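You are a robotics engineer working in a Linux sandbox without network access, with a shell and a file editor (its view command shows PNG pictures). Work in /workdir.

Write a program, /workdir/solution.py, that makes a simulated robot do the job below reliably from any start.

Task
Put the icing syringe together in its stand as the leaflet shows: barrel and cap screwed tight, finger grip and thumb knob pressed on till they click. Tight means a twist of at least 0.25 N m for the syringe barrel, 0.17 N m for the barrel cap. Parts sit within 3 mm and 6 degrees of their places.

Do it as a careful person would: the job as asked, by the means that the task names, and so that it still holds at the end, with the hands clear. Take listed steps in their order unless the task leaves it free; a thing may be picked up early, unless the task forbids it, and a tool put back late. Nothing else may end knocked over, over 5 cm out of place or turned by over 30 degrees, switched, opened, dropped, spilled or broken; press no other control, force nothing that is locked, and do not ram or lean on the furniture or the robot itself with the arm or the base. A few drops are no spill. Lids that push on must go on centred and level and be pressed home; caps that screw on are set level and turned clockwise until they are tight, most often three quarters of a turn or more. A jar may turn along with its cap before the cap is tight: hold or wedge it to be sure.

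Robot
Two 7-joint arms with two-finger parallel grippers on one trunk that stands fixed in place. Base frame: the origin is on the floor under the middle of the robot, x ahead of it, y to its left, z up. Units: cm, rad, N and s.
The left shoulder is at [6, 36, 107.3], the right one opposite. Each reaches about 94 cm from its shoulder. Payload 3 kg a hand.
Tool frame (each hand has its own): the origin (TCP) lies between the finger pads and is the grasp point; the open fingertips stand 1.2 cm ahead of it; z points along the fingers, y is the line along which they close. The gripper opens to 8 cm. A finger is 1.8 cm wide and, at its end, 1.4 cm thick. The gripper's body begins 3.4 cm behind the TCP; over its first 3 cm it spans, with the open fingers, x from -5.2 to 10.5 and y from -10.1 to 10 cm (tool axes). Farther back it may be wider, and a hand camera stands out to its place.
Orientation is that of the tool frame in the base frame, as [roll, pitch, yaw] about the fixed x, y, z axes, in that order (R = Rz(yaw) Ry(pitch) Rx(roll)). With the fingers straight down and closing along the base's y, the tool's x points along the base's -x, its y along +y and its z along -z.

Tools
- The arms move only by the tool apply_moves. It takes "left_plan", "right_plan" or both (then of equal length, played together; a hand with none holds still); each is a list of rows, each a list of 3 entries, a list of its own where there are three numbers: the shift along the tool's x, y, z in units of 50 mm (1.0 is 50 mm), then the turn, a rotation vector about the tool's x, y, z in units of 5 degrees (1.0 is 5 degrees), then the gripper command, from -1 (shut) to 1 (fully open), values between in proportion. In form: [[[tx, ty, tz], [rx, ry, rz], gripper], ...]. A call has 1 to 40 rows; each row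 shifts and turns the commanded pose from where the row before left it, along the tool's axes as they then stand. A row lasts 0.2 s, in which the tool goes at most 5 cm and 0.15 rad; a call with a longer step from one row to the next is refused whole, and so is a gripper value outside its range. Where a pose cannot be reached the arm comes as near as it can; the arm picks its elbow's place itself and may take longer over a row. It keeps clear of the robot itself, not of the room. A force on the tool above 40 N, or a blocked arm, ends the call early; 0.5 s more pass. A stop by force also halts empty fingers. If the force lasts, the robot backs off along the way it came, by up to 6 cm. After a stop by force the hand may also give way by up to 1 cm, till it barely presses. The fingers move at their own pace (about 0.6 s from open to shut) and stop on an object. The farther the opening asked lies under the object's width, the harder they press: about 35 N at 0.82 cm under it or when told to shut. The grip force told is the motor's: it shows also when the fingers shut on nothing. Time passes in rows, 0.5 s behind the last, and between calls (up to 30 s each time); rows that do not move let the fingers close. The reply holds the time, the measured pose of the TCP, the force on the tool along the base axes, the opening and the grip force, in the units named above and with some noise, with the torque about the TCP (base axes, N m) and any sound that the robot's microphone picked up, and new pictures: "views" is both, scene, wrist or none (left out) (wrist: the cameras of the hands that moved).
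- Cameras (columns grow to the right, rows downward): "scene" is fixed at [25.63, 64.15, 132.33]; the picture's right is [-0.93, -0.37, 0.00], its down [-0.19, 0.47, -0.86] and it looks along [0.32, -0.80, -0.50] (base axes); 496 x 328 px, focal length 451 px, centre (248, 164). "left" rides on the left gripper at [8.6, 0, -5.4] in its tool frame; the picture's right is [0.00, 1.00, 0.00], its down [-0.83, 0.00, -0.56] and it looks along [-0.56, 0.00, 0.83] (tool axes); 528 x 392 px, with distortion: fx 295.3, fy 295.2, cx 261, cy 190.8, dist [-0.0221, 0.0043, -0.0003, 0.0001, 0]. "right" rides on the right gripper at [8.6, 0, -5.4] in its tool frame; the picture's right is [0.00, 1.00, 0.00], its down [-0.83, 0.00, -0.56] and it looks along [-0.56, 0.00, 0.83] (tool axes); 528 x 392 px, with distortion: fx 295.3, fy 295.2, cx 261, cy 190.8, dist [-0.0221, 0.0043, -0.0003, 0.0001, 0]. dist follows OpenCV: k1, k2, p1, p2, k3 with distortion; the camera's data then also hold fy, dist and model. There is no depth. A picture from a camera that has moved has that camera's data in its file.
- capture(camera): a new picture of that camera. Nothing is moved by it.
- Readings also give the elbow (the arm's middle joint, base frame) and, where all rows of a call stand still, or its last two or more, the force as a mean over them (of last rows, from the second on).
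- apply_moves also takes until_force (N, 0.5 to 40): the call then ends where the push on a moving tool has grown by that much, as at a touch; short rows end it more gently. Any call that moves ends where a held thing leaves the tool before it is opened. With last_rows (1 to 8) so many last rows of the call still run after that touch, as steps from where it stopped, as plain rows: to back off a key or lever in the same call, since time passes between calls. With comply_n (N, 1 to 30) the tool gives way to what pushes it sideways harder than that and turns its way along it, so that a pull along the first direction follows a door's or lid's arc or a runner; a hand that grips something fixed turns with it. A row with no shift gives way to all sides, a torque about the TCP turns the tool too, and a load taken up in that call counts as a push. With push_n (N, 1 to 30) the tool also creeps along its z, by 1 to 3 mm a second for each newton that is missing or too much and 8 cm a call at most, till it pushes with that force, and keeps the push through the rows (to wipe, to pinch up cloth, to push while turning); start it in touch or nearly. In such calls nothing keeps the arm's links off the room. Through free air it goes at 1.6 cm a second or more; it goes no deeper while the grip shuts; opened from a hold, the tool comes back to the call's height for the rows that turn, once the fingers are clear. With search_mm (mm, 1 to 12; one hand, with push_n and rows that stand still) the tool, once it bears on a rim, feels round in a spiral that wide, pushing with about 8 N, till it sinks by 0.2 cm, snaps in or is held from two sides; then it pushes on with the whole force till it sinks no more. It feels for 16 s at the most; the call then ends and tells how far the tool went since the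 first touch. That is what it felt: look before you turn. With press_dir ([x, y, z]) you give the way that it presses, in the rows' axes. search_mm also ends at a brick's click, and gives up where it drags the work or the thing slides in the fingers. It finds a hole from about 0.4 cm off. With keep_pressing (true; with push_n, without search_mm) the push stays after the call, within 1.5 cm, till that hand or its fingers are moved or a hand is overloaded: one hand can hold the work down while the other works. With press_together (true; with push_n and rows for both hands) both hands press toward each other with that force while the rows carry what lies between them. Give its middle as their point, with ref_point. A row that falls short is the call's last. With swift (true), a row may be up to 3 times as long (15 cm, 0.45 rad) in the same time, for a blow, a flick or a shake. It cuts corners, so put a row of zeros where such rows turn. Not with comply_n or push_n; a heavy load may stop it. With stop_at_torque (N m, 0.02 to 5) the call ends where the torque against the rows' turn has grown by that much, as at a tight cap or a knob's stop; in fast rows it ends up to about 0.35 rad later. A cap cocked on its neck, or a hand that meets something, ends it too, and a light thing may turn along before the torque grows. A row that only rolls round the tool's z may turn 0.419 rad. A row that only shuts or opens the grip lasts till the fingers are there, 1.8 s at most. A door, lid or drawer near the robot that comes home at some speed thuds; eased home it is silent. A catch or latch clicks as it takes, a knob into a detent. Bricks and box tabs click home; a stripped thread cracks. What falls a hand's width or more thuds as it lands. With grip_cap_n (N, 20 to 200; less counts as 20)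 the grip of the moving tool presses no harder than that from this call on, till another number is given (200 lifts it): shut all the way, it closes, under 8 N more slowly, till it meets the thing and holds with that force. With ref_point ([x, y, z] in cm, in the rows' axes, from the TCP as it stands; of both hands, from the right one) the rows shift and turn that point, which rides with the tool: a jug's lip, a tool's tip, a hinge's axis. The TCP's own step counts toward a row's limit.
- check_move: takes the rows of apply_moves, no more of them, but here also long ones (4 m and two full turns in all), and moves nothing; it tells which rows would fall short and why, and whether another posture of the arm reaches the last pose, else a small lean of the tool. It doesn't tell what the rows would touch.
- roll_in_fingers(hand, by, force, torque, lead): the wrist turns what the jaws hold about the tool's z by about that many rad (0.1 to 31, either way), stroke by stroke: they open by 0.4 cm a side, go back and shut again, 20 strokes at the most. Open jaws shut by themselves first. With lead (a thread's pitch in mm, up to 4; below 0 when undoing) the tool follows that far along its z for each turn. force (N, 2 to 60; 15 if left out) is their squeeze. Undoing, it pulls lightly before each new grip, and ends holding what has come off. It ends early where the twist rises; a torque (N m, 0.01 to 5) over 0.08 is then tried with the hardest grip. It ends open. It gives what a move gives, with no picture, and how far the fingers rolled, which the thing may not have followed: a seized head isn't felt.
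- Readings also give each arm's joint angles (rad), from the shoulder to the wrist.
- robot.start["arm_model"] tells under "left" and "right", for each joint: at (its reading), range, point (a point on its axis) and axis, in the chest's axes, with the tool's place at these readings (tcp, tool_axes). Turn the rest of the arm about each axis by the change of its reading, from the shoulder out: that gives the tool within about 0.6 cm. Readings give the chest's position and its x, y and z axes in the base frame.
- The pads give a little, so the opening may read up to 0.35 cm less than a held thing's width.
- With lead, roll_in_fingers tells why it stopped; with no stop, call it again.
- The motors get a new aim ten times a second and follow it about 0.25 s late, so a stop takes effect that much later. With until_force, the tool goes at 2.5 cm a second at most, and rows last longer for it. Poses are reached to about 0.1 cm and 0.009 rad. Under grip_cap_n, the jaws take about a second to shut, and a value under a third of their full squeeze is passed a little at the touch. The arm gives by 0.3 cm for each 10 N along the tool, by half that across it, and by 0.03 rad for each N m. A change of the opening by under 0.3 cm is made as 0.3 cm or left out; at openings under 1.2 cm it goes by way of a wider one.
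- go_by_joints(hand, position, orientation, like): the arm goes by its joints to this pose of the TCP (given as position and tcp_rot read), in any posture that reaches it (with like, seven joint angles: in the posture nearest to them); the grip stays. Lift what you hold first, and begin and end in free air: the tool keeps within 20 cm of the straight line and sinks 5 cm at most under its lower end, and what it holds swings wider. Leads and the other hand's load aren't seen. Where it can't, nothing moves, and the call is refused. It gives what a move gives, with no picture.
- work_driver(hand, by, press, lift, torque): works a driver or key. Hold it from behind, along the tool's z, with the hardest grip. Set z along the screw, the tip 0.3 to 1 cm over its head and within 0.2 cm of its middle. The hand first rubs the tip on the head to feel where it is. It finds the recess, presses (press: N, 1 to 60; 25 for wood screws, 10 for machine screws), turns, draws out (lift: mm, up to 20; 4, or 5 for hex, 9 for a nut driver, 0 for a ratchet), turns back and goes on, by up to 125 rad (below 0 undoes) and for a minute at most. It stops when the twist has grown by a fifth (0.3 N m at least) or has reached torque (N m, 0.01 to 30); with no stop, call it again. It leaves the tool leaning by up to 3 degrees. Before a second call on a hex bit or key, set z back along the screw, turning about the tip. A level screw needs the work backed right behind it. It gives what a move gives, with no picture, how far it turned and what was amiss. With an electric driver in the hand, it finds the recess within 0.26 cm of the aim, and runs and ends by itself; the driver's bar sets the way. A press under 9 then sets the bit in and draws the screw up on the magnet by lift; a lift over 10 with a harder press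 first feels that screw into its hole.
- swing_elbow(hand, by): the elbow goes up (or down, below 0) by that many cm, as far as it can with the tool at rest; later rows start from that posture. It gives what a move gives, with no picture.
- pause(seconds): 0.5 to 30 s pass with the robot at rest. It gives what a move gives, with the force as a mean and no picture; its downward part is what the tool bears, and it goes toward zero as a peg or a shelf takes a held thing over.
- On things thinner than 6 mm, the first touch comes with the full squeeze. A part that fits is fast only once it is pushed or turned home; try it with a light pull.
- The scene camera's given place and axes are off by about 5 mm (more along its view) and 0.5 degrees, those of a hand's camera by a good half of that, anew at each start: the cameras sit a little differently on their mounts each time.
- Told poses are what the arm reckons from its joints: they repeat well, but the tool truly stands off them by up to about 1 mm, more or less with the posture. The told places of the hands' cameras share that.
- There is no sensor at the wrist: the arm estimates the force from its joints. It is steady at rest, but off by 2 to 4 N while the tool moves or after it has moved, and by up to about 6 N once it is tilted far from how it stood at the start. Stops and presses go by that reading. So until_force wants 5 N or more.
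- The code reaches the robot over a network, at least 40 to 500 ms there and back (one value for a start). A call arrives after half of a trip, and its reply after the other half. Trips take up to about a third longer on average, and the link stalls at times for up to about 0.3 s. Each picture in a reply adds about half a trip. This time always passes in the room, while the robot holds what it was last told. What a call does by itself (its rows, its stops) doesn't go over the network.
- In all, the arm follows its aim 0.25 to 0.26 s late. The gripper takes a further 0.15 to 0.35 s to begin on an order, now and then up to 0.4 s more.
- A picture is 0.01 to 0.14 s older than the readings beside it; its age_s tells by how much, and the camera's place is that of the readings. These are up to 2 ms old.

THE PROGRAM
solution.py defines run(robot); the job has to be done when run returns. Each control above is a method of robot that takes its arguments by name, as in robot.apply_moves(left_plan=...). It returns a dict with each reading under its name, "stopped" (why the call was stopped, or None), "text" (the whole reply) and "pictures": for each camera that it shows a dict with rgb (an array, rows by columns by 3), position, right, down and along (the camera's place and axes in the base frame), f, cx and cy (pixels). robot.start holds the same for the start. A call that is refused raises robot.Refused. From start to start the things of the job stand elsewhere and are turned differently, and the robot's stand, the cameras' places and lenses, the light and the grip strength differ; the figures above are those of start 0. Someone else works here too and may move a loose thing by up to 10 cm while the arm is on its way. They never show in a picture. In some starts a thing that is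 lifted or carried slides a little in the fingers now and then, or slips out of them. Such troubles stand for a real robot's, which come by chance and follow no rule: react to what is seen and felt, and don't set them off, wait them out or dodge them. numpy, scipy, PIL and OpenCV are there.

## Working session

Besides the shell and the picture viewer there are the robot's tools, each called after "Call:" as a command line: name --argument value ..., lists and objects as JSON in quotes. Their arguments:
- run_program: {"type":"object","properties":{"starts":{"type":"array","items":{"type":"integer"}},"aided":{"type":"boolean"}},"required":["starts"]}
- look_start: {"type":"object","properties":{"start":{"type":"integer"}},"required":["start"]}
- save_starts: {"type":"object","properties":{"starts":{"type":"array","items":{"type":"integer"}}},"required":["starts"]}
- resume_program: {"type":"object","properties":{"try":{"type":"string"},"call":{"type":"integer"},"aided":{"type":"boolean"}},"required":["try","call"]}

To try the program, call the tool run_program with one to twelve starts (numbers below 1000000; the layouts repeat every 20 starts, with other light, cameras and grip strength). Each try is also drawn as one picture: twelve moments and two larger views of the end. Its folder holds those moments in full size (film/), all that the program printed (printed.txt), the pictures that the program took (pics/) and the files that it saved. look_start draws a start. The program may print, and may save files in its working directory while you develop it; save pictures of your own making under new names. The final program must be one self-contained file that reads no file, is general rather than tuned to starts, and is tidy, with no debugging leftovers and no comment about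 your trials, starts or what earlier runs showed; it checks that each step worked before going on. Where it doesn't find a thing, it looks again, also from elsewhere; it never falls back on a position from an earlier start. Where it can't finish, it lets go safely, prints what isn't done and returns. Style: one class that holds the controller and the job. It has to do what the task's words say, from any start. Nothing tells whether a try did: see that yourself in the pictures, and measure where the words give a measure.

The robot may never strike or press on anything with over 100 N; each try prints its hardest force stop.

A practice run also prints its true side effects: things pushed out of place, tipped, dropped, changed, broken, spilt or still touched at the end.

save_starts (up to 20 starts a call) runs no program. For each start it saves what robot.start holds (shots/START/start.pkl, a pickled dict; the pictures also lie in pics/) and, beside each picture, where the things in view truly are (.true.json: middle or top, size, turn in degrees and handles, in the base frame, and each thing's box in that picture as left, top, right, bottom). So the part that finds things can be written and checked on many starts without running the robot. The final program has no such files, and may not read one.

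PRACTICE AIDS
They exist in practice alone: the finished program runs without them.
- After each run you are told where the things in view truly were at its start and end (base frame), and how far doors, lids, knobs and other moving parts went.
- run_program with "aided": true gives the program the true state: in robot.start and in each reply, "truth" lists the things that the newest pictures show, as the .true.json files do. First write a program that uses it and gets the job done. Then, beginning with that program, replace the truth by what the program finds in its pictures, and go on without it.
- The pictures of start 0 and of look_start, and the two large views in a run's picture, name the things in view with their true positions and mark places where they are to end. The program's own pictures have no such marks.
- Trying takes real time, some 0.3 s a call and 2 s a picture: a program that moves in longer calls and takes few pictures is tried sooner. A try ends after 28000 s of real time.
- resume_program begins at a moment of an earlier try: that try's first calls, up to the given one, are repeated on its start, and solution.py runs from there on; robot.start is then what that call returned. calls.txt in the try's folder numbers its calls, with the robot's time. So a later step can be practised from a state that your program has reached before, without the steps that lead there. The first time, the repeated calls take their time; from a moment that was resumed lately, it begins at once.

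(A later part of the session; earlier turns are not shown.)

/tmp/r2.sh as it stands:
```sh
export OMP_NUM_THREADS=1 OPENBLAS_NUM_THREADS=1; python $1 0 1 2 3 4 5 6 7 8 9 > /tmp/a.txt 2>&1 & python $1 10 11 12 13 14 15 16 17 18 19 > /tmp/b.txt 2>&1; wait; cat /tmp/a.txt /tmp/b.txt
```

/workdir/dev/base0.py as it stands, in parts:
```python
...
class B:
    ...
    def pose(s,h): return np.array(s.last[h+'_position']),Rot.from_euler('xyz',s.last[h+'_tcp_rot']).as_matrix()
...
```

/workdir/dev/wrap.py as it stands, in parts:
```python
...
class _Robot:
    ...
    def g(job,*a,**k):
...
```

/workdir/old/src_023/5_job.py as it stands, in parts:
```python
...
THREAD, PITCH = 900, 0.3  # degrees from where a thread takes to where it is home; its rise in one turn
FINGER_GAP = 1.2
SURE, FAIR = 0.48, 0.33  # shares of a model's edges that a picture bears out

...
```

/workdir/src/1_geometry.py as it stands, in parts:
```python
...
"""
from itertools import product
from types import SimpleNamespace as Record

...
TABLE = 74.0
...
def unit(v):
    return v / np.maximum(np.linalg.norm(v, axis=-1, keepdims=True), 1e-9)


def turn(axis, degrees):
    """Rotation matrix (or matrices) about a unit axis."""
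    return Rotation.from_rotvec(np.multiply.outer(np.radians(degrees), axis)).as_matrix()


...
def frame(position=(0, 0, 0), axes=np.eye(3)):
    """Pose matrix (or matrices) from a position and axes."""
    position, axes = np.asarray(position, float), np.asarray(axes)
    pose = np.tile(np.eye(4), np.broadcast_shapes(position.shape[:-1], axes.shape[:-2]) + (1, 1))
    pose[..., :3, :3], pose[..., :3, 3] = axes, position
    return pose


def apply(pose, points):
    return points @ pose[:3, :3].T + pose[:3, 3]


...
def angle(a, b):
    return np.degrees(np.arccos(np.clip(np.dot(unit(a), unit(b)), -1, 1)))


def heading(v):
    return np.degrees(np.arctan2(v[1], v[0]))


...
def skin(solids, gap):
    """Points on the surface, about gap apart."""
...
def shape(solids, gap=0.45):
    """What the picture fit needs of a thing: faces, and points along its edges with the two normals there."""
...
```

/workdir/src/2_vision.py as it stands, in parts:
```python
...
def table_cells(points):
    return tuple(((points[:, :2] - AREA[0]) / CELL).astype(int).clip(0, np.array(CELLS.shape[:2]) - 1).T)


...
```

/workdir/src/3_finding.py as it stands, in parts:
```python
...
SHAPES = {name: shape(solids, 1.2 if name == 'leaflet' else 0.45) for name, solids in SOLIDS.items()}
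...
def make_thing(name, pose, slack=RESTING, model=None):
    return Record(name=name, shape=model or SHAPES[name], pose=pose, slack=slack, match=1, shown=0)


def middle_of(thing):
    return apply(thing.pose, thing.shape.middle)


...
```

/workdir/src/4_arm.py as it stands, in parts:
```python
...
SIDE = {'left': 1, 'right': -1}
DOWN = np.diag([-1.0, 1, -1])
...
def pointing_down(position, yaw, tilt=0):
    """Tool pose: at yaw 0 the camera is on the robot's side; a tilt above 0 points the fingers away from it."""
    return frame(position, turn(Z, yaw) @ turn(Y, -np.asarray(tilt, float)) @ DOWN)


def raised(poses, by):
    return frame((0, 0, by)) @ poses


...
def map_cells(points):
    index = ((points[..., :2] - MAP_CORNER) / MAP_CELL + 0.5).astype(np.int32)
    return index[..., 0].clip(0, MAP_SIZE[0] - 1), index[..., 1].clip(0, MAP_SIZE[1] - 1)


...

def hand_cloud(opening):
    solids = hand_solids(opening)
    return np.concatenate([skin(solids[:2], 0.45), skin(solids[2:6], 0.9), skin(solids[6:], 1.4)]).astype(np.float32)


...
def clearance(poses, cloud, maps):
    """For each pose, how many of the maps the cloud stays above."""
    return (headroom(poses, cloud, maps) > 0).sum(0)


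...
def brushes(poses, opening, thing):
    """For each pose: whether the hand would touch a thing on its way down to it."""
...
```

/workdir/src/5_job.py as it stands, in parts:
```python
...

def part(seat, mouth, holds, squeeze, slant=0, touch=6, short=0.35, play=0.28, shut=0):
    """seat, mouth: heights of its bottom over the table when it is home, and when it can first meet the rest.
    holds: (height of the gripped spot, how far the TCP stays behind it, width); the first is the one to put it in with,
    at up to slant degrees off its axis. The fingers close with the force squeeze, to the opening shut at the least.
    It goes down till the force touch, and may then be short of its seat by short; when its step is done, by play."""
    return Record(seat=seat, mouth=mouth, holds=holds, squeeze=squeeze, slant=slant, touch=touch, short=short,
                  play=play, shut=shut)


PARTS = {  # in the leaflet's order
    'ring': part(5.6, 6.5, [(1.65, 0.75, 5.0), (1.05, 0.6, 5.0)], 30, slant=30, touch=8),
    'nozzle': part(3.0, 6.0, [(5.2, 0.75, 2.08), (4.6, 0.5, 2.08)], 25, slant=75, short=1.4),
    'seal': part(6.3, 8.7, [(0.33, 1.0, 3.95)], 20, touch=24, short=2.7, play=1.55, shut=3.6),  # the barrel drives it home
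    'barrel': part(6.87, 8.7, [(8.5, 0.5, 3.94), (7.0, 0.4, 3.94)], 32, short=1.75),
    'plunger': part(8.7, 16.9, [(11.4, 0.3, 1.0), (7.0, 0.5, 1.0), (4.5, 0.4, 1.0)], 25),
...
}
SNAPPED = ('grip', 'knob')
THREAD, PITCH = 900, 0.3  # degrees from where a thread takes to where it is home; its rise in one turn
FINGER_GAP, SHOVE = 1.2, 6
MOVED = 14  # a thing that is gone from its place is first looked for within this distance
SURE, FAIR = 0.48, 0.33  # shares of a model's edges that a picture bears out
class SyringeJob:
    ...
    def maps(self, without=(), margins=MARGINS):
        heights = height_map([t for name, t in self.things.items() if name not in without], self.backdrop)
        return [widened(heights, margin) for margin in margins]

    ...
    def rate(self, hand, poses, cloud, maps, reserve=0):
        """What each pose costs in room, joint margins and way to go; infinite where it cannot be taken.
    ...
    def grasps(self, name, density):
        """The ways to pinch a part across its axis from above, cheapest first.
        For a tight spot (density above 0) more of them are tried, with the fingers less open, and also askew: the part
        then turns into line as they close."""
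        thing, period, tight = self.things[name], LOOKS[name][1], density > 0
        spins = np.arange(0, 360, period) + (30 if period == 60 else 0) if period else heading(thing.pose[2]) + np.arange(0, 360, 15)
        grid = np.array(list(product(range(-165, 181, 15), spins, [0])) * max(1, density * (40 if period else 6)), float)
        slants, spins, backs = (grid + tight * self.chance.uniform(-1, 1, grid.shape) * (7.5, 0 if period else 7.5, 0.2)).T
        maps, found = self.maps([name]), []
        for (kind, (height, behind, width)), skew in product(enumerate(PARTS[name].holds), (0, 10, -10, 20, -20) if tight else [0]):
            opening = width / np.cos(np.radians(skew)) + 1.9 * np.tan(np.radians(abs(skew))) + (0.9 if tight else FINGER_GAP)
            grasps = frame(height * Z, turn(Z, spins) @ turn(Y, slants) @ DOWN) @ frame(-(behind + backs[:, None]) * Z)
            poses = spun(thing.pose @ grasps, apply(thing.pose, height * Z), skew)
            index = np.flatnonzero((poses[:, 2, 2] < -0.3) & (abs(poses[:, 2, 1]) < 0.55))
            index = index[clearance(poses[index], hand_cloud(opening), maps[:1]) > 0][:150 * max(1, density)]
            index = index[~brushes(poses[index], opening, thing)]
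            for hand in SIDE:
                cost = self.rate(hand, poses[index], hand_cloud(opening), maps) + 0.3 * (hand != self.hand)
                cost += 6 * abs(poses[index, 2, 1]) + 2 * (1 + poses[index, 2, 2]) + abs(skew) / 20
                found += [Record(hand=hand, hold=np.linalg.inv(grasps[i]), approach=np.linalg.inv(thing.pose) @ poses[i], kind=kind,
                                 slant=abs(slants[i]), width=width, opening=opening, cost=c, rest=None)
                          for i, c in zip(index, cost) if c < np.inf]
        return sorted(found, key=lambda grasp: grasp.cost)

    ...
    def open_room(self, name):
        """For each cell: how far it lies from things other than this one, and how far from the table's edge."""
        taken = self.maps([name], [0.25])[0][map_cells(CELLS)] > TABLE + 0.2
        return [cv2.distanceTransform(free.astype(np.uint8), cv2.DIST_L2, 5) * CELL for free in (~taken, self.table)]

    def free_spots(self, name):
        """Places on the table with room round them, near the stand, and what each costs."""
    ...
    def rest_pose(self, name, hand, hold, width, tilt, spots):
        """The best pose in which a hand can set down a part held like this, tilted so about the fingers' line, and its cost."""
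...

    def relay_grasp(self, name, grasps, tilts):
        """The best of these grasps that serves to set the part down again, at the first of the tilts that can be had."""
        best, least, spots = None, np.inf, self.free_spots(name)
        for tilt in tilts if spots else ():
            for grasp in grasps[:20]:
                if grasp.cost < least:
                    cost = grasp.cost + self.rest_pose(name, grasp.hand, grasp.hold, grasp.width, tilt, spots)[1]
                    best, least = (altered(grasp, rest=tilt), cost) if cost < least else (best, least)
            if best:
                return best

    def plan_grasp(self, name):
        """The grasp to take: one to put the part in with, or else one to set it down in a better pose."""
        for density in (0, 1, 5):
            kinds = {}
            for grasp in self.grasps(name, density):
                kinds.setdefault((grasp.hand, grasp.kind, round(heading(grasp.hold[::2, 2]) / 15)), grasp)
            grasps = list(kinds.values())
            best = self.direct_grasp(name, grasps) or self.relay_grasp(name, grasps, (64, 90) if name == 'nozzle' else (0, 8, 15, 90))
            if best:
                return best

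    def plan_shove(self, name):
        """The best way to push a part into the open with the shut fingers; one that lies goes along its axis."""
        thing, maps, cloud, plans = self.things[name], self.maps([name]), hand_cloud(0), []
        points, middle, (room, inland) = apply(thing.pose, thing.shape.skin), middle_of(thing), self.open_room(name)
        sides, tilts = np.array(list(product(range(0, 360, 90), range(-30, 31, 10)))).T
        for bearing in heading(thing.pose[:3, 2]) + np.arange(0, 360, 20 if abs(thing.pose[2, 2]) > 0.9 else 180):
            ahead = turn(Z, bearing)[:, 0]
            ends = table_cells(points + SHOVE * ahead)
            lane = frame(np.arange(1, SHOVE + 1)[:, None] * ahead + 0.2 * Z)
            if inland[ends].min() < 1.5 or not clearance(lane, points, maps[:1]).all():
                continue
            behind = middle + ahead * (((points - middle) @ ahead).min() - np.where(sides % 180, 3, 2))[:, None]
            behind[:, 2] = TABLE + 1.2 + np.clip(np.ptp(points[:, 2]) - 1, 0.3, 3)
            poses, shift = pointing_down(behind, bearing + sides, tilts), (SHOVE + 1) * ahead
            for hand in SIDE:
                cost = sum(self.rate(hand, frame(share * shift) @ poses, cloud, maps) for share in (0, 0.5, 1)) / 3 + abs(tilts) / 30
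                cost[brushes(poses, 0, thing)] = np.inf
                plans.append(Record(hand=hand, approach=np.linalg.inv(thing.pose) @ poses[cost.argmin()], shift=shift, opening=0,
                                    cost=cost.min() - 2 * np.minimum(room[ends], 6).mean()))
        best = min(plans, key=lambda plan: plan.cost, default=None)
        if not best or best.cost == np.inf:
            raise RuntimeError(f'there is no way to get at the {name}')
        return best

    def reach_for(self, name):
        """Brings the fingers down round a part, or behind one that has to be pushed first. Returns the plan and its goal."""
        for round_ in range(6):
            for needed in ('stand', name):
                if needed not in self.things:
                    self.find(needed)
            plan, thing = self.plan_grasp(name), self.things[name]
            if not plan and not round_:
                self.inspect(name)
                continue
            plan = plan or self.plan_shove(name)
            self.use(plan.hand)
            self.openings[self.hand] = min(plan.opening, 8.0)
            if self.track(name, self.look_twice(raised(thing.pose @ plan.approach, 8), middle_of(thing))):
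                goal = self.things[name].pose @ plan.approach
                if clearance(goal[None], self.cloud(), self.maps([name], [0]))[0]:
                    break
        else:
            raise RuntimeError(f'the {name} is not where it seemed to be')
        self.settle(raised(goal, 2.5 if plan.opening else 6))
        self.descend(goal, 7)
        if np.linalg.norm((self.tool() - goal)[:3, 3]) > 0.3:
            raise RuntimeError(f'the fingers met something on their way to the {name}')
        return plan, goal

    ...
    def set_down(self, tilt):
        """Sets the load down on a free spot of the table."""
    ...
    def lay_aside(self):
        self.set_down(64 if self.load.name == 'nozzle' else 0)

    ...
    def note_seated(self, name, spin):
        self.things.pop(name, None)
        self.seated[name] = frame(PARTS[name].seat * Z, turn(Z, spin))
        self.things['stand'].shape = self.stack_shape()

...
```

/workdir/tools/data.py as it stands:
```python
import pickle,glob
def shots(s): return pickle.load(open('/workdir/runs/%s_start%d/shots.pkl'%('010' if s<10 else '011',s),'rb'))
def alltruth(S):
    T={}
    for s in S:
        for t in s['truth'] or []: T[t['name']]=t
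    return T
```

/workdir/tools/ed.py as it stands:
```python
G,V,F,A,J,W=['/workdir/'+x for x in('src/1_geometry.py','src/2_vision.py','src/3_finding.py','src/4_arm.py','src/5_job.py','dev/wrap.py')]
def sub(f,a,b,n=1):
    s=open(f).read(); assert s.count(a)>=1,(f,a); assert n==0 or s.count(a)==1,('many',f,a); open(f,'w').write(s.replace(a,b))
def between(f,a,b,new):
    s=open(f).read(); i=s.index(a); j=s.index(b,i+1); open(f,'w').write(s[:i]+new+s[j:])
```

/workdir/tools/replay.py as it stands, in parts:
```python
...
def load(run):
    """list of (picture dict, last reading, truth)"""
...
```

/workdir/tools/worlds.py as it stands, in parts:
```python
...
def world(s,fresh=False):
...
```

```bash
cd /workdir; for s in 30 38; do echo ==== $s; cut -c1-200 runs/027_start$s/log.txt | grep -v -e picture -e is_home -e height_over | sed -n '/^right/,$p' | head -60; done
```

```text
==== 30
right [0.14, -0.01, -0.92] [0.01, 0.11, -0.08]
> mount ring t69 cpu34 #48 left
 > pick ring t69 cpu34 #48 left
  plan left kind 0 slant 0 op 6.2 cost 0.6 rest None (0.2s)
  track True ring at [48.13, -5.23, 75.01] tilt 0.0 yaw 127.3 m 0.62 sh 1.00 | true [48.1, -5.3, 75.1] t0 y-53 (0.1s)
  #56 t98 {'until_force': 7} [48.11, -5.25, 76.36] F [-0.8, 0.8, 4.4] op 6.2 0.0  
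  #57 t100 {'grip_cap_n': 30} [48.11, -5.23, 76.37] F [-0.6, 0.7, 4.3] op 4.94 33.0  
 > insert ring t101 cpu34 #58 left
  DROP ring 0 7
  !! send RuntimeError('the ring slipped out of the fingers')
> draw_back t102 cpu34 #60 left
> mount ring t105 cpu34 #61 left
 > find ring t105 cpu34 #61 left
  search True ring at [49.19, -4.36, 75.08] tilt 0.0 yaw 72.9 m 0.61 sh 1.00 | true [49.2, -4.4, 75.1] t0 y-47 (4.3s)
 > pick ring t116 cpu39 #70 left
  plan left kind 0 slant 0 op 6.2 cost 1.3 rest None (0.2s)
  track True ring at [49.18, -4.35, 75.06] tilt 0.0 yaw 72.4 m 0.62 sh 1.00 | true [49.2, -4.4, 75.1] t0 y-47 (0.1s)
  #80 t133 {'until_force': 7} [49.08, -4.26, 76.3] F [-0.2, -0.9, 3.2] op 6.2 0.0  
  #81 t134 {'grip_cap_n': 30} [49.08, -4.29, 76.32] F [-1.4, -0.2, 2.8] op 4.94 33.6  
 > insert ring t136 cpu39 #82 left
  hold change [0.0, 0.0, 0.0] [0.0, 0.0, 0.0] m0 0.55 max 0.55 ring at [59.62, 2.3, 84.01] tilt 0.2 yaw 31.6 m 1.00 sh 0.00 | true [59.6, 2.3, 84.0] t0 y-88
  track True stand at [59.65, 2.36, 77.24] tilt 0.0 yaw 92.1 m 0.57 sh 0.74 | true [59.7, 2.3, 77.2] t0 y-88 (0.1s)
  #92 t149 {'until_force': 8} [59.59, 2.47, 81.92] F [1.3, 1.7, 3.0] op 4.94 33.7 stopped in row 7 (left hand): touch 
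> confirm ring t152 cpu40 #94 left
 track True stand at [59.66, 2.37, 77.8] tilt 0.1 yaw 92.1 m 0.62 sh 1.00 | true [59.7, 2.3, 77.2] t0 y-88 (0.1s)
mounted ring ([59.7, 2.3, 80.7], 0, [79.6, 81.7])
> mount nozzle t160 cpu40 #100 left
 > pick nozzle t160 cpu40 #100 left
  plan right kind 0 slant 0 op 3.3 cost 0.9 rest None (0.2s)
  track True nozzle at [65.82, -10.09, 76.94] tilt 1.6 yaw 60.4 m 0.69 sh 1.00 | true [65.9, -10.1, 76.8] t0 y-86 (0.1s)
  #110 t174 {'until_force': 7} [65.77, -10.03, 80.03] F [0.1, -0.2, -0.9] op 3.29 0.0  
  #111 t176 {'grip_cap_n': 25} [65.76, -10.04, 80.03] F [0.0, -0.3, -0.9] op 1.99 22.2  
 > insert nozzle t177 cpu41 #112 right
  DROP nozzle 3 11
  !! send RuntimeError('the nozzle slipped out of the fingers')
> draw_back t179 cpu41 #114 right
> mount nozzle t181 cpu41 #115 right
 > find nozzle t181 cpu41 #115 right
  search True nozzle at [53.75, 27.82, 76.62] tilt 155.7 yaw -136.9 m 0.39 sh 0.82 | true [65.1, -10.7, 76.0] t113 y164 (4.1s)
 > pick nozzle t193 cpu45 #124 right
  > inspect nozzle t193 cpu51 #124 right
   search False nozzle at [53.75, 27.82, 76.62] tilt 155.7 yaw -136.9 m 0.39 sh 0.82 | true [65.1, -10.7, 76.0] t113 y164 (3.9s)
   > find nozzle t218 cpu55 #135 left
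    search False nozzle (4.0s)
    search True nozzle at [65.08, -10.64, 76.01] tilt 112.6 yaw 26.7 m 0.68 sh 1.00 | true [65.1, -10.7, 76.0] t113 y164 (6.5s)
  !! plan_shove RuntimeError('there is no way to get at the nozzle')
> draw_back t261 cpu70 #170 right
> mount nozzle t273 cpu70 #171 right
 > pick nozzle t273 cpu70 #171 right
  > inspect nozzle t273 cpu73 #171 right
   search True nozzle at [64.99, -10.67, 76.04] tilt 113.6 yaw 28.7 m 0.60 sh 1.00 | true [65.1, -10.7, 76.0] t113 y164 (3.4s)
  !! plan_shove RuntimeError('there is no way to get at the nozzle')
> draw_back t290 cpu80 #180 right
> mount nozzle t299 cpu80 #181 right
 > pick nozzle t299 cpu80 #181 right
  > inspect nozzle t299 cpu82 #181 right
   search True nozzle at [65.03, -10.67, 76.0] tilt 113.1 yaw 0.8 m 0.60 sh 1.00 | true [65.1, -10.7, 76.0] t113 y164 (3.5s)
  !! plan_shove RuntimeError('there is no way to get at the nozzle')
> draw_back t312 cpu89 #190 right
> mount nozzle t321 cpu89 #191 right
==== 38
right [-0.31, 0.2, 0.19] [-0.02, -0.02, 0.16]
> mount ring t60 cpu29 #48 left
 > pick ring t60 cpu29 #48 left
  plan left kind 0 slant 0 op 6.2 cost 0.7 rest None (0.2s)
  track True ring at [49.67, 18.5, 75.05] tilt 0.0 yaw 53.3 m 0.64 sh 1.00 | true [49.7, 18.5, 75.1] t0 y173 (0.1s)
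  #56 t89 {'until_force': 7} [49.62, 18.45, 76.37] F [-0.2, 0.4, 0.2] op 6.21 0.1  
  #57 t91 {'grip_cap_n': 30} [49.62, 18.45, 76.37] F [0.0, 0.3, -0.3] op 4.96 31.2  
 > insert ring t92 cpu30 #58 left
  DROP ring 8 12
  #60 t95 {} [57.56, -4.67, 85.45] F [0.6, 0.7, 0.0] op 5.74 0.0  ['heard: thud']
  !! send RuntimeError('the ring slipped out of the fingers')
> draw_back t95 cpu30 #60 left
> mount ring t97 cpu30 #61 left
 > find ring t97 cpu30 #61 left
  search True ring at [57.04, -0.73, 76.53] tilt 90.0 yaw -145.9 m 0.63 sh 1.00 | true [57.1, -0.7, 76.5] t90 y-57 (4.5s)
 > pick ring t110 cpu35 #70 left
  > inspect ring t110 cpu42 #70 left
   search True ring at [56.99, -0.86, 76.48] tilt 90.0 yaw 33.8 m 0.63 sh 1.00 | true [57.1, -0.7, 76.5] t90 y-57 (4.5s)
  !! plan_shove RuntimeError('there is no way to get at the ring')
> draw_back t137 cpu54 #81 right
> mount ring t151 cpu54 #82 right
 > pick ring t151 cpu54 #82 right
  > inspect ring t151 cpu61 #82 right
   search True ring at [57.01, -0.84, 76.55] tilt 90.0 yaw 33.8 m 0.64 sh 1.00 | true [57.1, -0.7, 76.5] t90 y-57 (4.3s)
  !! plan_shove RuntimeError('there is no way to get at the ring')
> draw_back t169 cpu73 #91 right
> mount ring t183 cpu73 #92 right
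 > pick ring t183 cpu73 #92 right
  > inspect ring t183 cpu79 #92 right
   search True ring at [56.98, -0.84, 76.52] tilt 90.0 yaw 33.6 m 0.63 sh 1.00 | true [57.1, -0.7, 76.5] t90 y-57 (4.2s)
  !! plan_shove RuntimeError('there is no way to get at the ring')
> draw_back t202 cpu91 #101 right
> mount ring t215 cpu91 #102 right
 > pick ring t215 cpu91 #102 right
  > inspect ring t215 cpu98 #102 right
   search True ring at [57.01, -0.85, 76.55] tilt 90.0 yaw 33.9 m 0.65 sh 1.00 | true [57.1, -0.7, 76.5] t90 y-57 (4.2s)
  !! plan_shove RuntimeError('there is no way to get at the ring')
> draw_back t232 cpu109 #111 right
> mount ring t245 cpu109 #112 right
 > pick ring t245 cpu109 #112 right
  > inspect ring t245 cpu116 #112 right
   search True ring at [57.0, -0.82, 76.52] tilt 90.0 yaw 33.8 m 0.61 sh 1.00 | true [57.1, -0.7, 76.5] t90 y-57 (3.9s)
  !! plan_shove RuntimeError('there is no way to get at the ring')
> draw_back t268 cpu126 #121 right
> mount ring t280 cpu126 #122 right
 > pick ring t280 cpu126 #122 right
  > inspect ring t280 cpu133 #122 right
   search True ring at [57.0, -0.84, 76.49] tilt 90.0 yaw 33.8 m 0.61 sh 1.00 | true [57.1, -0.7, 76.5] t90 y-57 (4.3s)
  !! plan_shove RuntimeError('there is no way to get at the ring')
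> draw_back t299 cpu144 #131 right
> mount ring t312 cpu144 #132 right
 > pick ring t312 cpu144 #132 right
  > inspect ring t312 cpu150 #132 right
   search True ring at [56.99, -0.84, 76.53] tilt 89.7 yaw -146.6 m 0.61 sh 1.00 | true [57.1, -0.7, 76.5] t90 y-57 (5.4s)
  !! plan_shove RuntimeError('there is no way to get at the ring')
!! attempt RuntimeError(RuntimeError('there is no way to get at the ring'))
END t349 cpu163 pics 40
```

```bash
cd /workdir && echo ==== 41; cut -c1-200 runs/027_start41/log.txt | grep -v -e picture -e is_home -e height_over | sed -n '/mount seal/,$p' | head -50;  echo ==== 43; cut -c1-200 runs/027_start43/log.txt | grep -v -e picture -e is_home -e height_over | sed -n '/^right/,$p' | head -60
```

```text
==== 41
> mount seal t169 cpu35 #103 right
 > pick seal t169 cpu35 #103 right
  plan left kind 0 slant 0 op 5.2 cost 3.3 rest None (0.2s)
  track True seal at [54.95, 18.8, 78.4] tilt 0.0 yaw 1.0 m 0.70 sh 1.00 | true [54.9, 18.8, 78.4] t0 y-90 (0.0s)
  #114 t188 {'until_force': 7} [54.93, 18.84, 79.36] F [0.2, -1.0, 0.6] op 5.19 0.0  
  #115 t189 {'grip_cap_n': 20} [54.93, 18.84, 79.38] F [0.4, -0.9, 0.3] op 3.75 6.7  
 > insert seal t191 cpu35 #116 left
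  DROP seal 0 10
  !! send RuntimeError('the seal slipped out of the fingers')
> draw_back t193 cpu36 #118 left
> mount seal t195 cpu36 #119 left
 > find seal t195 cpu36 #119 left
  search True seal at [54.67, 16.17, 78.29] tilt 0.0 yaw -0.8 m 0.69 sh 1.00 | true [54.6, 16.1, 78.3] t13 y-81 (1.9s)
 > pick seal t209 cpu38 #128 left
  plan left kind 0 slant 0 op 5.2 cost 3.1 rest None (0.2s)
  search True seal at [54.7, 16.22, 78.36] tilt 15.2 yaw 40.5 m 0.68 sh 1.00 | true [54.6, 16.1, 78.3] t13 y-81 (1.1s)
  track True seal at [54.7, 16.22, 78.36] tilt 15.2 yaw -1.3 m 0.68 sh 1.00 | true [54.6, 16.1, 78.3] t13 y-81 (1.1s)
  plan left kind 0 slant 0 op 5.2 cost 3.9 rest None (0.1s)
  track True seal at [54.68, 16.19, 78.31] tilt 15.1 yaw -1.0 m 0.62 sh 1.00 | true [54.6, 16.1, 78.3] t13 y-81 (0.0s)
  #142 t229 {'until_force': 7} [54.74, 15.9, 79.31] F [-1.7, -0.1, -0.6] op 5.19 0.0  
  #143 t231 {'grip_cap_n': 20} [54.75, 15.91, 79.32] F [-1.6, -0.4, -0.6] op 3.64 1.4  
  !! close_on RuntimeError('the fingers did not close on the part')
> draw_back t232 cpu40 #144 left
> mount seal t234 cpu40 #145 left
 > pick seal t234 cpu40 #145 left
  plan left kind 0 slant 0 op 5.2 cost 3.2 rest None (0.1s)
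  track True seal at [54.75, 16.13, 78.37] tilt 14.7 yaw -1.1 m 0.64 sh 1.00 | true [54.7, 16.1, 78.3] t13 y-82 (0.1s)
  #153 t247 {'until_force': 7} [54.72, 15.86, 79.39] F [-1.4, -0.6, 1.3] op 5.14 0.1  
  #154 t249 {'grip_cap_n': 20} [54.73, 15.85, 79.41] F [-1.1, -0.6, 1.5] op 3.51 3.4 stopped in row 1 (left hand): the held thing left the tool; the commanded pose is now the measured one 
  !! close_on RuntimeError('the fingers did not close on the part')
> draw_back t250 cpu40 #155 left
> mount seal t252 cpu40 #156 left
 > pick seal t252 cpu40 #156 left
  plan right kind 0 slant 0 op 5.2 cost 4.5 rest None (0.1s)
  track True seal at [54.66, 16.0, 78.46] tilt 14.8 yaw -0.9 m 0.73 sh 1.00 | true [54.7, 16.1, 78.3] t13 y-81 (0.0s)
  #167 t271 {'until_force': 7} [54.63, 15.79, 79.43] F [-1.9, 0.0, 0.5] op 5.19 0.1  
  #168 t272 {'grip_cap_n': 20} [54.62, 15.79, 79.44] F [-1.9, -0.2, 0.7] op 3.63 1.3  
  !! close_on RuntimeError('the fingers did not close on the part')
> draw_back t274 cpu40 #169 right
> mount seal t276 cpu40 #170 right
 > pick seal t276 cpu40 #170 right
  plan left kind 0 slant 0 op 5.2 cost 3.9 rest None (0.1s)
  track True seal at [54.64, 16.05, 78.48] tilt 15.0 yaw -0.7 m 0.70 sh 1.00 | true [54.6, 16.1, 78.3] t13 y-80 (0.0s)
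  #180 t293 {'until_force': 7} [54.57, 15.76, 79.56] F [-1.3, -1.2, 0.7] op 5.12 0.1  
  #181 t295 {'grip_cap_n': 20} [54.56, 15.75, 79.59] F [-1.7, -1.3, 1.1] op 3.54 3.2  
  !! close_on RuntimeError('the fingers did not close on the part')
> draw_back t296 cpu41 #182 left
> mount seal t299 cpu41 #183 left
 > pick seal t299 cpu41 #183 left
  plan right kind 0 slant 0 op 5.2 cost 4.8 rest None (0.2s)
==== 43
right [0.19, -0.23, 0.27] [0.12, 0.28, 0.01]
> mount ring t63 cpu32 #48 left
 > pick ring t63 cpu32 #48 left
  plan left kind 0 slant 0 op 6.2 cost 1.0 rest None (0.2s)
  track True ring at [44.44, 17.05, 75.06] tilt 0.0 yaw 73.9 m 0.65 sh 1.00 | true [44.4, 17.0, 75.1] t0 y134 (0.1s)
  #56 t90 {'until_force': 7} [44.48, 17.09, 76.47] F [0.5, 1.0, -1.8] op 6.2 0.0  
  #57 t91 {'grip_cap_n': 30} [44.48, 17.09, 76.47] F [0.4, 1.1, -1.8] op 4.96 28.4  
 > insert ring t92 cpu32 #58 left
  DROP ring 2 11
  !! send RuntimeError('the ring slipped out of the fingers')
> draw_back t94 cpu32 #60 left
> mount ring t96 cpu32 #61 left
 > find ring t96 cpu32 #61 left
  search True stand at [48.54, 0.61, 77.18] tilt 0.1 yaw 71.7 m 0.64 sh 1.00 | true [48.5, 0.6, 77.2] t0 y-109 (0.9s)
  search True ring at [42.32, 11.5, 74.97] tilt 0.0 yaw 119.7 m 0.66 sh 1.00 | true [42.3, 11.5, 75.1] t0 y120 (4.2s)
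 > pick ring t107 cpu38 #70 left
  plan left kind 0 slant 0 op 6.2 cost 1.0 rest None (0.2s)
  track True ring at [42.28, 11.48, 75.01] tilt 0.0 yaw 119.7 m 0.71 sh 1.00 | true [42.3, 11.5, 75.1] t0 y120 (0.1s)
  #78 t120 {'until_force': 7} [42.27, 11.51, 76.41] F [2.3, 1.3, -2.6] op 6.11 0.2  
  #79 t122 {'grip_cap_n': 30} [42.27, 11.51, 76.41] F [2.3, 1.3, -2.8] op 4.96 28.5  
 > insert ring t123 cpu38 #80 left
  hold change [0.0, 0.0, 0.0] [0.0, 0.0, 0.0] m0 0.52 max 0.52 ring at [48.53, 0.55, 84.02] tilt 0.1 yaw 131.8 m 1.00 sh 0.00 | true [48.5, 0.6, 84.1] t0 y132
  track True stand at [48.52, 0.67, 77.25] tilt 0.1 yaw 71.1 m 0.64 sh 0.74 | true [48.5, 0.6, 77.2] t0 y-109 (0.1s)
  #89 t134 {'until_force': 8} [48.49, 0.59, 82.0] F [1.0, 0.6, -0.8] op 4.96 28.5 stopped in row 6 (left hand): touch 
> confirm ring t137 cpu39 #91 left
 track True stand at [48.52, 0.67, 77.87] tilt 0.1 yaw 70.9 m 0.63 sh 1.00 | true [48.5, 0.6, 77.2] t0 y-109 (0.1s)
mounted ring ([48.5, 0.6, 80.7], 0, [79.6, 81.7])
> mount nozzle t142 cpu39 #97 left
 > pick nozzle t142 cpu39 #97 left
  plan left kind 0 slant 0 op 3.3 cost 0.1 rest None (0.2s)
  track True nozzle at [57.74, 2.79, 76.88] tilt 0.0 yaw 3.4 m 0.55 sh 1.00 | true [57.7, 2.8, 76.8] t0 y15 (0.1s)
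  #105 t153 {'until_force': 7} [57.75, 2.78, 80.12] F [0.0, 1.0, -0.4] op 3.25 0.1  
  #106 t154 {'grip_cap_n': 25} [57.76, 2.79, 80.11] F [0.0, 1.1, -0.5] op 2.08 24.5  
 > insert nozzle t156 cpu40 #107 left
  DROP nozzle 3 10
  !! send RuntimeError('the nozzle slipped out of the fingers')
> draw_back t158 cpu40 #109 left
> mount nozzle t160 cpu40 #110 left
 > find nozzle t160 cpu40 #110 left
  search True nozzle at [59.64, 3.13, 75.83] tilt 113.0 yaw -62.9 m 0.59 sh 1.00 | true [59.5, 3.2, 76.0] t113 y-116 (5.8s)
 > pick nozzle t170 cpu46 #119 left
  > inspect nozzle t170 cpu49 #119 left
   search True nozzle at [59.61, 3.15, 75.84] tilt 112.9 yaw 106.2 m 0.54 sh 1.00 | true [59.5, 3.2, 76.0] t113 y-116 (4.8s)
  !! plan_shove RuntimeError('there is no way to get at the nozzle')
> draw_back t188 cpu57 #128 left
> mount nozzle t198 cpu57 #129 left
 > pick nozzle t198 cpu57 #129 left
  > inspect nozzle t198 cpu60 #129 left
   search True nozzle at [59.59, 3.2, 75.84] tilt 112.6 yaw -73.5 m 0.55 sh 1.00 | true [59.5, 3.2, 76.0] t113 y-116 (5.5s)
  !! plan_shove RuntimeError('there is no way to get at the nozzle')
> draw_back t216 cpu69 #138 left
> mount nozzle t226 cpu69 #139 left
 > pick nozzle t226 cpu69 #139 left
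  > inspect nozzle t226 cpu72 #139 left
   search True nozzle at [59.6, 3.16, 75.88] tilt 113.0 yaw -73.0 m 0.54 sh 1.00 | true [59.5, 3.2, 76.0] t113 y-116 (5.4s)
  !! plan_shove RuntimeError('there is no way to get at the nozzle')
> draw_back t239 cpu81 #148 left
> mount nozzle t250 cpu81 #149 left
 > pick nozzle t250 cpu81 #149 left
  > inspect nozzle t250 cpu84 #149 left
```

```bash
cd /workdir && cat > tools/bench.py <<'E'
import sys,os; ARGS=sys.argv[1:]; __name__='x'; exec(open('/workdir/tools/worlds.py').read())
RESTS={'ring':(0,180,90),'nozzle':(113,64),'seal':(0,),'barrel':(90,),'plunger':(95,),'cap':(0,180,142),'grip':(0,82),'knob':(0,180,90)}
def rest(name,xy,tilt,yaw,ground=0):
    m=SHAPES[name]; axes=turn(Z,yaw)@turn(X,tilt)@turn(Z,30*(name=='ring'))
    return frame((*(np.array(xy)-(axes@m.middle)[:2]),TABLE+ground-(m.skin@axes[2]).min()),axes)
def setup(s,name):
    job=world(s)
    for n in PARTS:
        if n==name: break
        job.things.pop(n,None); job.note_seated(n,0)
    return job
def dropped(job,name,tilt,rng):
    a=middle_of(job.things[name])[:2]; b=job.things['stand'].pose[:2,3]; H=job.maps([name],[0])[0]
    for _ in range(200):
        xy=a+(b-a)*max(0,rng.uniform(-.6,.9))+rng.normal(0,2,2); p=rest(name,xy,tilt,rng.uniform(0,360))
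        if clearance(raised(p,.1)[None],SHAPES[name].skin,[H])[0] and job.table[table_cells(apply(p,SHAPES[name].skin))].all(): return p
E
cat > /tmp/c11.py <<'E'
exec(open('/workdir/tools/bench.py').read())
for s,name,xy,tilt,yaw in ((10,'nozzle',(65.05,-10.67),113,28),(3,'nozzle',(59.6,3.16),113,-73),(18,'ring',(57,-.84),90,34)):
    job=setup(s,name); job.things[name]=make_thing(name,rest(name,xy,tilt,yaw))
    if s==3: job.things['stand'].pose[:2,3]=48.5,.6
    for d in (0,1,5):
        G=job.grasps(name,d); print(s,d,len(G),[(g.hand[0],g.kind,int(g.slant),round(g.cost,1)) for g in G[:8]])
    print('plan',job.plan_grasp(name) is not None)
    for other in list(job.things):
        if other!=name:
            t=job.things.pop(other); print('  without',other,len(job.grasps(name,1))); job.things[other]=t
E
python /tmp/c11.py
```

```text
10 0 0 []
10 1 0 []
10 5 0 []
plan False
  without stand 0
  without cap 0
  without knob 0
  without barrel 0
  without plunger 0
  without grip 0
  without seal 0
  without holder 0
3 0 0 []
3 1 0 []
3 5 0 []
plan False
  without stand 62
  without cap 0
  without knob 0
  without barrel 0
  without plunger 0
  without grip 0
  without seal 0
  without holder 0
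18 0 0 []
18 1 0 []
18 5 0 []
plan False
  without stand 0
  without cap 0
  without knob 0
  without barrel 0
  without plunger 0
  without grip 0
  without nozzle 0
  without seal 0
  without holder 0
```

```bash
cd /workdir && cat > /tmp/e4.py <<'E'
exec(open('/workdir/tools/ed.py').read())
between(J,"def part(seat","SNAPPED =",'''def part(seat, mouth, holds, squeeze, tilts, slant=0, touch=6, short=0.35, play=0.28, shut=0):
    """seat, mouth: heights of its bottom over the table when it is home, and when it can first meet the rest.
    holds: (height of the gripped spot, how far the TCP stays behind it, width); the first is the one to put it in with,
    at up to slant degrees off its axis. The fingers close with the force squeeze, to the opening shut at the least.
    tilts: how it may be set down for a new grasp, the best first; from those under 60 it falls upright.
    It goes down till the force touch, and may then be short of its seat by short; when its step is done, by play."""
    return Record(seat=seat, mouth=mouth, holds=holds, squeeze=squeeze, tilts=tilts, slant=slant, touch=touch, short=short,
                  play=play, shut=shut)


SQUAT, TALL, CORNERS = (0, 15, 30, 45, 90, 105), (0, 8, 15, 90), 5.77
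PARTS = {  # in the leaflet's order
    'ring': part(5.6, 6.5, [(1.65, 0.75, 5.0), (1.05, 0.6, 5.0), (1.05, 0.3, CORNERS)], 30, SQUAT, slant=30, touch=8),
    'nozzle': part(3.0, 6.0, [(5.2, 0.75, 2.08), (4.6, 0.5, 2.08)], 25, (64, 80), slant=75, short=1.4),
    'seal': part(6.3, 8.7, [(0.33, 1.0, 3.95)], 20, SQUAT, touch=24, short=2.7, play=1.55, shut=3.6),  # the barrel drives it home
    'barrel': part(6.87, 8.7, [(8.5, 0.5, 3.94), (7.0, 0.4, 3.94)], 32, TALL, short=1.75),
    'plunger': part(8.7, 16.9, [(11.4, 0.3, 1.0), (7.0, 0.7, 1.0), (4.5, 0.5, 1.0)], 25, TALL),
    'cap': part(15.7, 22.2, [(2.45, 0.85, 2.0), (0.8, 0.6, 5.0)], 200, SQUAT, short=1.1),
    'grip': part(17.3, 22.2, [(0.85, 0.85, 3.0)], 200, SQUAT, short=0.7),
    'knob': part(21.2, 22.2, [(1.0, 0.5, 2.8)], 200, SQUAT, short=0.6),
}
''')
sub(J,"FINGER_GAP, SHOVE = 1.2, 6\n","FINGER_GAP = 1.2\n")
sub(J,"spins = np.arange(0, 360, period) + (30 if period == 60 else 0) if period else","spins = np.arange(0, 360, period) if period else")
sub(J,"            grasps = frame(height * Z, turn(Z, spins) @ turn(Y, slants) @ DOWN)","            flats = 30 if name == 'ring' and width < CORNERS else 0\n            grasps = frame(height * Z, turn(Z, spins + flats) @ turn(Y, slants) @ DOWN)")
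sub(J,"self.relay_grasp(name, grasps, (64, 90) if name == 'nozzle' else (0, 8, 15, 90))","self.relay_grasp(name, grasps)")
sub(J,'''    def relay_grasp(self, name, grasps, tilts):
        """The best of these grasps that serves to set the part down again, at the first of the tilts that can be had."""''','''    def relay_grasp(self, name, grasps):
        """The best of these grasps that serves to set the part down again, at the first of its tilts that can be had."""''')
sub(J,"for tilt in tilts if spots else ():","for tilt in PARTS[name].tilts if spots else ():")
sub(J,"self.set_down(64 if self.load.name == 'nozzle' else 0)","self.set_down(PARTS[self.load.name].tilts[0])")
between(J,"    def plan_shove(self, name):","    def reach_for(",'''    def lanes(self, name):
        """Shifts that would bring a part into the open, the best first, and what each costs."""
        thing, (bare, wide), inland = self.things[name], self.maps([name], [0, 0.75]), self.open_room(name)[1]
        points, middle, axis, lanes = apply(thing.pose, thing.shape.skin[::4]), middle_of(thing), thing.pose[:3, 2], []
        for bearing, length in product(heading(axis) + np.arange(0, 360, 15), (3, 5, 8, 11)):
            ahead = turn(Z, bearing)[:, 0]
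            way = points + np.arange(1, length + 1)[:, None, None] * ahead
            blocked = (way[..., 2] + 0.3 < bare[map_cells(way)]).mean(1).max()
            if blocked < 0.15 and inland[table_cells(way[-1])].min() > 2:
                grasps = pointing_down(middle + length * ahead + Z, np.arange(0, 360, 30))
                crowded = 1 - clearance(grasps, hand_cloud(5)[::3], [wide]).mean()
                lanes.append((8 * crowded + 20 * blocked + 0.1 * length + 2 * (1 - abs(ahead @ axis)) * (abs(axis[2]) < 0.5), length * ahead))
        return sorted(lanes, key=lambda lane: lane[0])

    def plan_shove(self, name):
        """The best way to push a part into the open with the shut fingers; one that lies goes rather along its axis."""
        thing, maps, cloud, best = self.things[name], self.maps([name]), hand_cloud(0), Record(cost=np.inf)
        points, middle = apply(thing.pose, thing.shape.skin), middle_of(thing)
        low, tall = points[:, 2].min(), np.ptp(points[:, 2])
        yaws, tilts, gaps, lifts = np.array(list(product(range(0, 360, 30), range(-30, 31, 15), (2, 3.2), (0.25, 0.6 * tall)))).T
        for extra, shift in self.lanes(name):
            if extra + 1 > best.cost:
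                break
            ahead = unit(shift)
            behind = ((points - middle) @ ahead)[abs((points - middle) @ np.cross(Z, ahead)) < 1.8].min()
            starts = middle + (behind - gaps)[:, None] * ahead
            starts[:, 2] = low + 1.2 + np.minimum(lifts, 2.8 if tall < 5.5 else 1)
            poses, ways = pointing_down(starts, heading(ahead) + yaws, tilts), shift + (gaps - 1.2)[:, None] * ahead
            index = np.flatnonzero(clearance(poses, cloud[::4], maps[:1]))
            index = index[~brushes(poses[index], 0, thing)]
            for hand in SIDE if len(index) else ():
                cost = sum(self.rate(hand, frame(share * ways[index]) @ poses[index], cloud, maps) for share in (0, 0.5, 1)) / 3
                cost += extra + abs(tilts[index]) / 30 + (yaws[index] % 90 > 0) + 0.2 * lifts[index]
                if cost.min() < best.cost:
                    i = index[cost.argmin()]
                    best = Record(hand=hand, approach=np.linalg.inv(thing.pose) @ poses[i], shift=ways[i], opening=0, cost=cost.min())
        if best.cost == np.inf:
            raise RuntimeError(f'there is no way to get at the {name}')
        return best

''')
sub(A,"def hand_cloud(opening):","@lru_cache\ndef hand_cloud(opening):")
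sub(G,"from itertools import product\n","from functools import lru_cache\nfrom itertools import product\n")
E
python /tmp/e4.py; cat >> tools/bench.py <<'E'
def settle(name,pose):
    tilt=angle(pose[:3,2],Z); m=apply(pose,SHAPES[name].middle); yaw=heading(pose[:3,2])+90
    t={'nozzle':64 if tilt<88 else 113,'barrel':0 if tilt<20 else 90,'plunger':0 if tilt<20 else 95}.get(name,0 if tilt<60 else 90)
    return rest(name,m[:2],t,yaw)
def chain(job,name):
    o=''
    for step in range(7):
        th=job.things[name]; g=job.plan_grasp(name)
        if g and g.rest is None: return True,o+'D'
        if g:
            r,c=job.rest_pose(name,g.hand,g.hold,g.width,g.rest,job.free_spots(name)); o+='R%d '%g.rest; th.pose=settle(name,r)
        else:
            try: p=job.plan_shove(name)
            except RuntimeError: return False,o+'X'
            th.pose=frame(unit(p.shift)*(np.linalg.norm(p.shift)-1.3))@th.pose; o+='S%d '%np.linalg.norm(p.shift)
    return False,o+'L'
def main(seeds,names):
  for s in seeds:
    rng=np.random.default_rng(s+int(os.environ.get('SEED',0))); out=[]
    for name in names:
        for tilt in RESTS[name]:
            job=setup(s,name); p=dropped(job,name,tilt,rng)
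            if p is None: continue
            job.things[name].pose=p; t0=time.time(); ok,o=chain(job,name)
            out.append('%s%s%d[%s]%s'%('' if ok else '**',name[:4],tilt,o,'' if ok else '@%.1f,%.1f,%d'%(*apply(p,SHAPES[name].middle)[:2],heading(p[:3,0])))+('(%ds)'%(time.time()-t0) if time.time()-t0>15 else ''))
    print(s,' '.join(out),flush=True)
if os.environ.get('NAMES'): main(map(int,ARGS),os.environ['NAMES'].split(',') if os.environ['NAMES']!='all' else list(PARTS))
E
cat > /tmp/c11.py <<'E'
exec(open('/workdir/tools/bench.py').read())
for s,name,xy,tilt,yaw in ((10,'nozzle',(65.05,-10.67),113,28),(3,'nozzle',(59.6,3.16),113,-73),(18,'ring',(57,-.84),90,34)):
    job=setup(s,name); job.things[name]=make_thing(name,rest(name,xy,tilt,yaw))
    if s==3: job.things['stand'].pose[:2,3]=48.5,.6
    t0=time.time(); print(s,chain(job,name),middle_of(job.things[name]),time.time()-t0)
E
OMP_NUM_THREADS=1 python /tmp/c11.py
```

```text
10 (True, 'S5 S5 S5 S5 R80 D') [ 49.5        -18.5         75.68865219] 15.55201530456543
3 (True, 'S5 R64 D') [45.         14.         75.68865219] 5.411911725997925
18 (True, 'S5 R45 D') [ 46.5  -31.5   75.05] 10.774587392807007
```

```bash
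cd /workdir && NAMES=all sh /tmp/r2.sh tools/bench.py
```

```text
Still running in the background as job /tmp/bash_jobs.1000/363663c36e4f (pid 8536).
```

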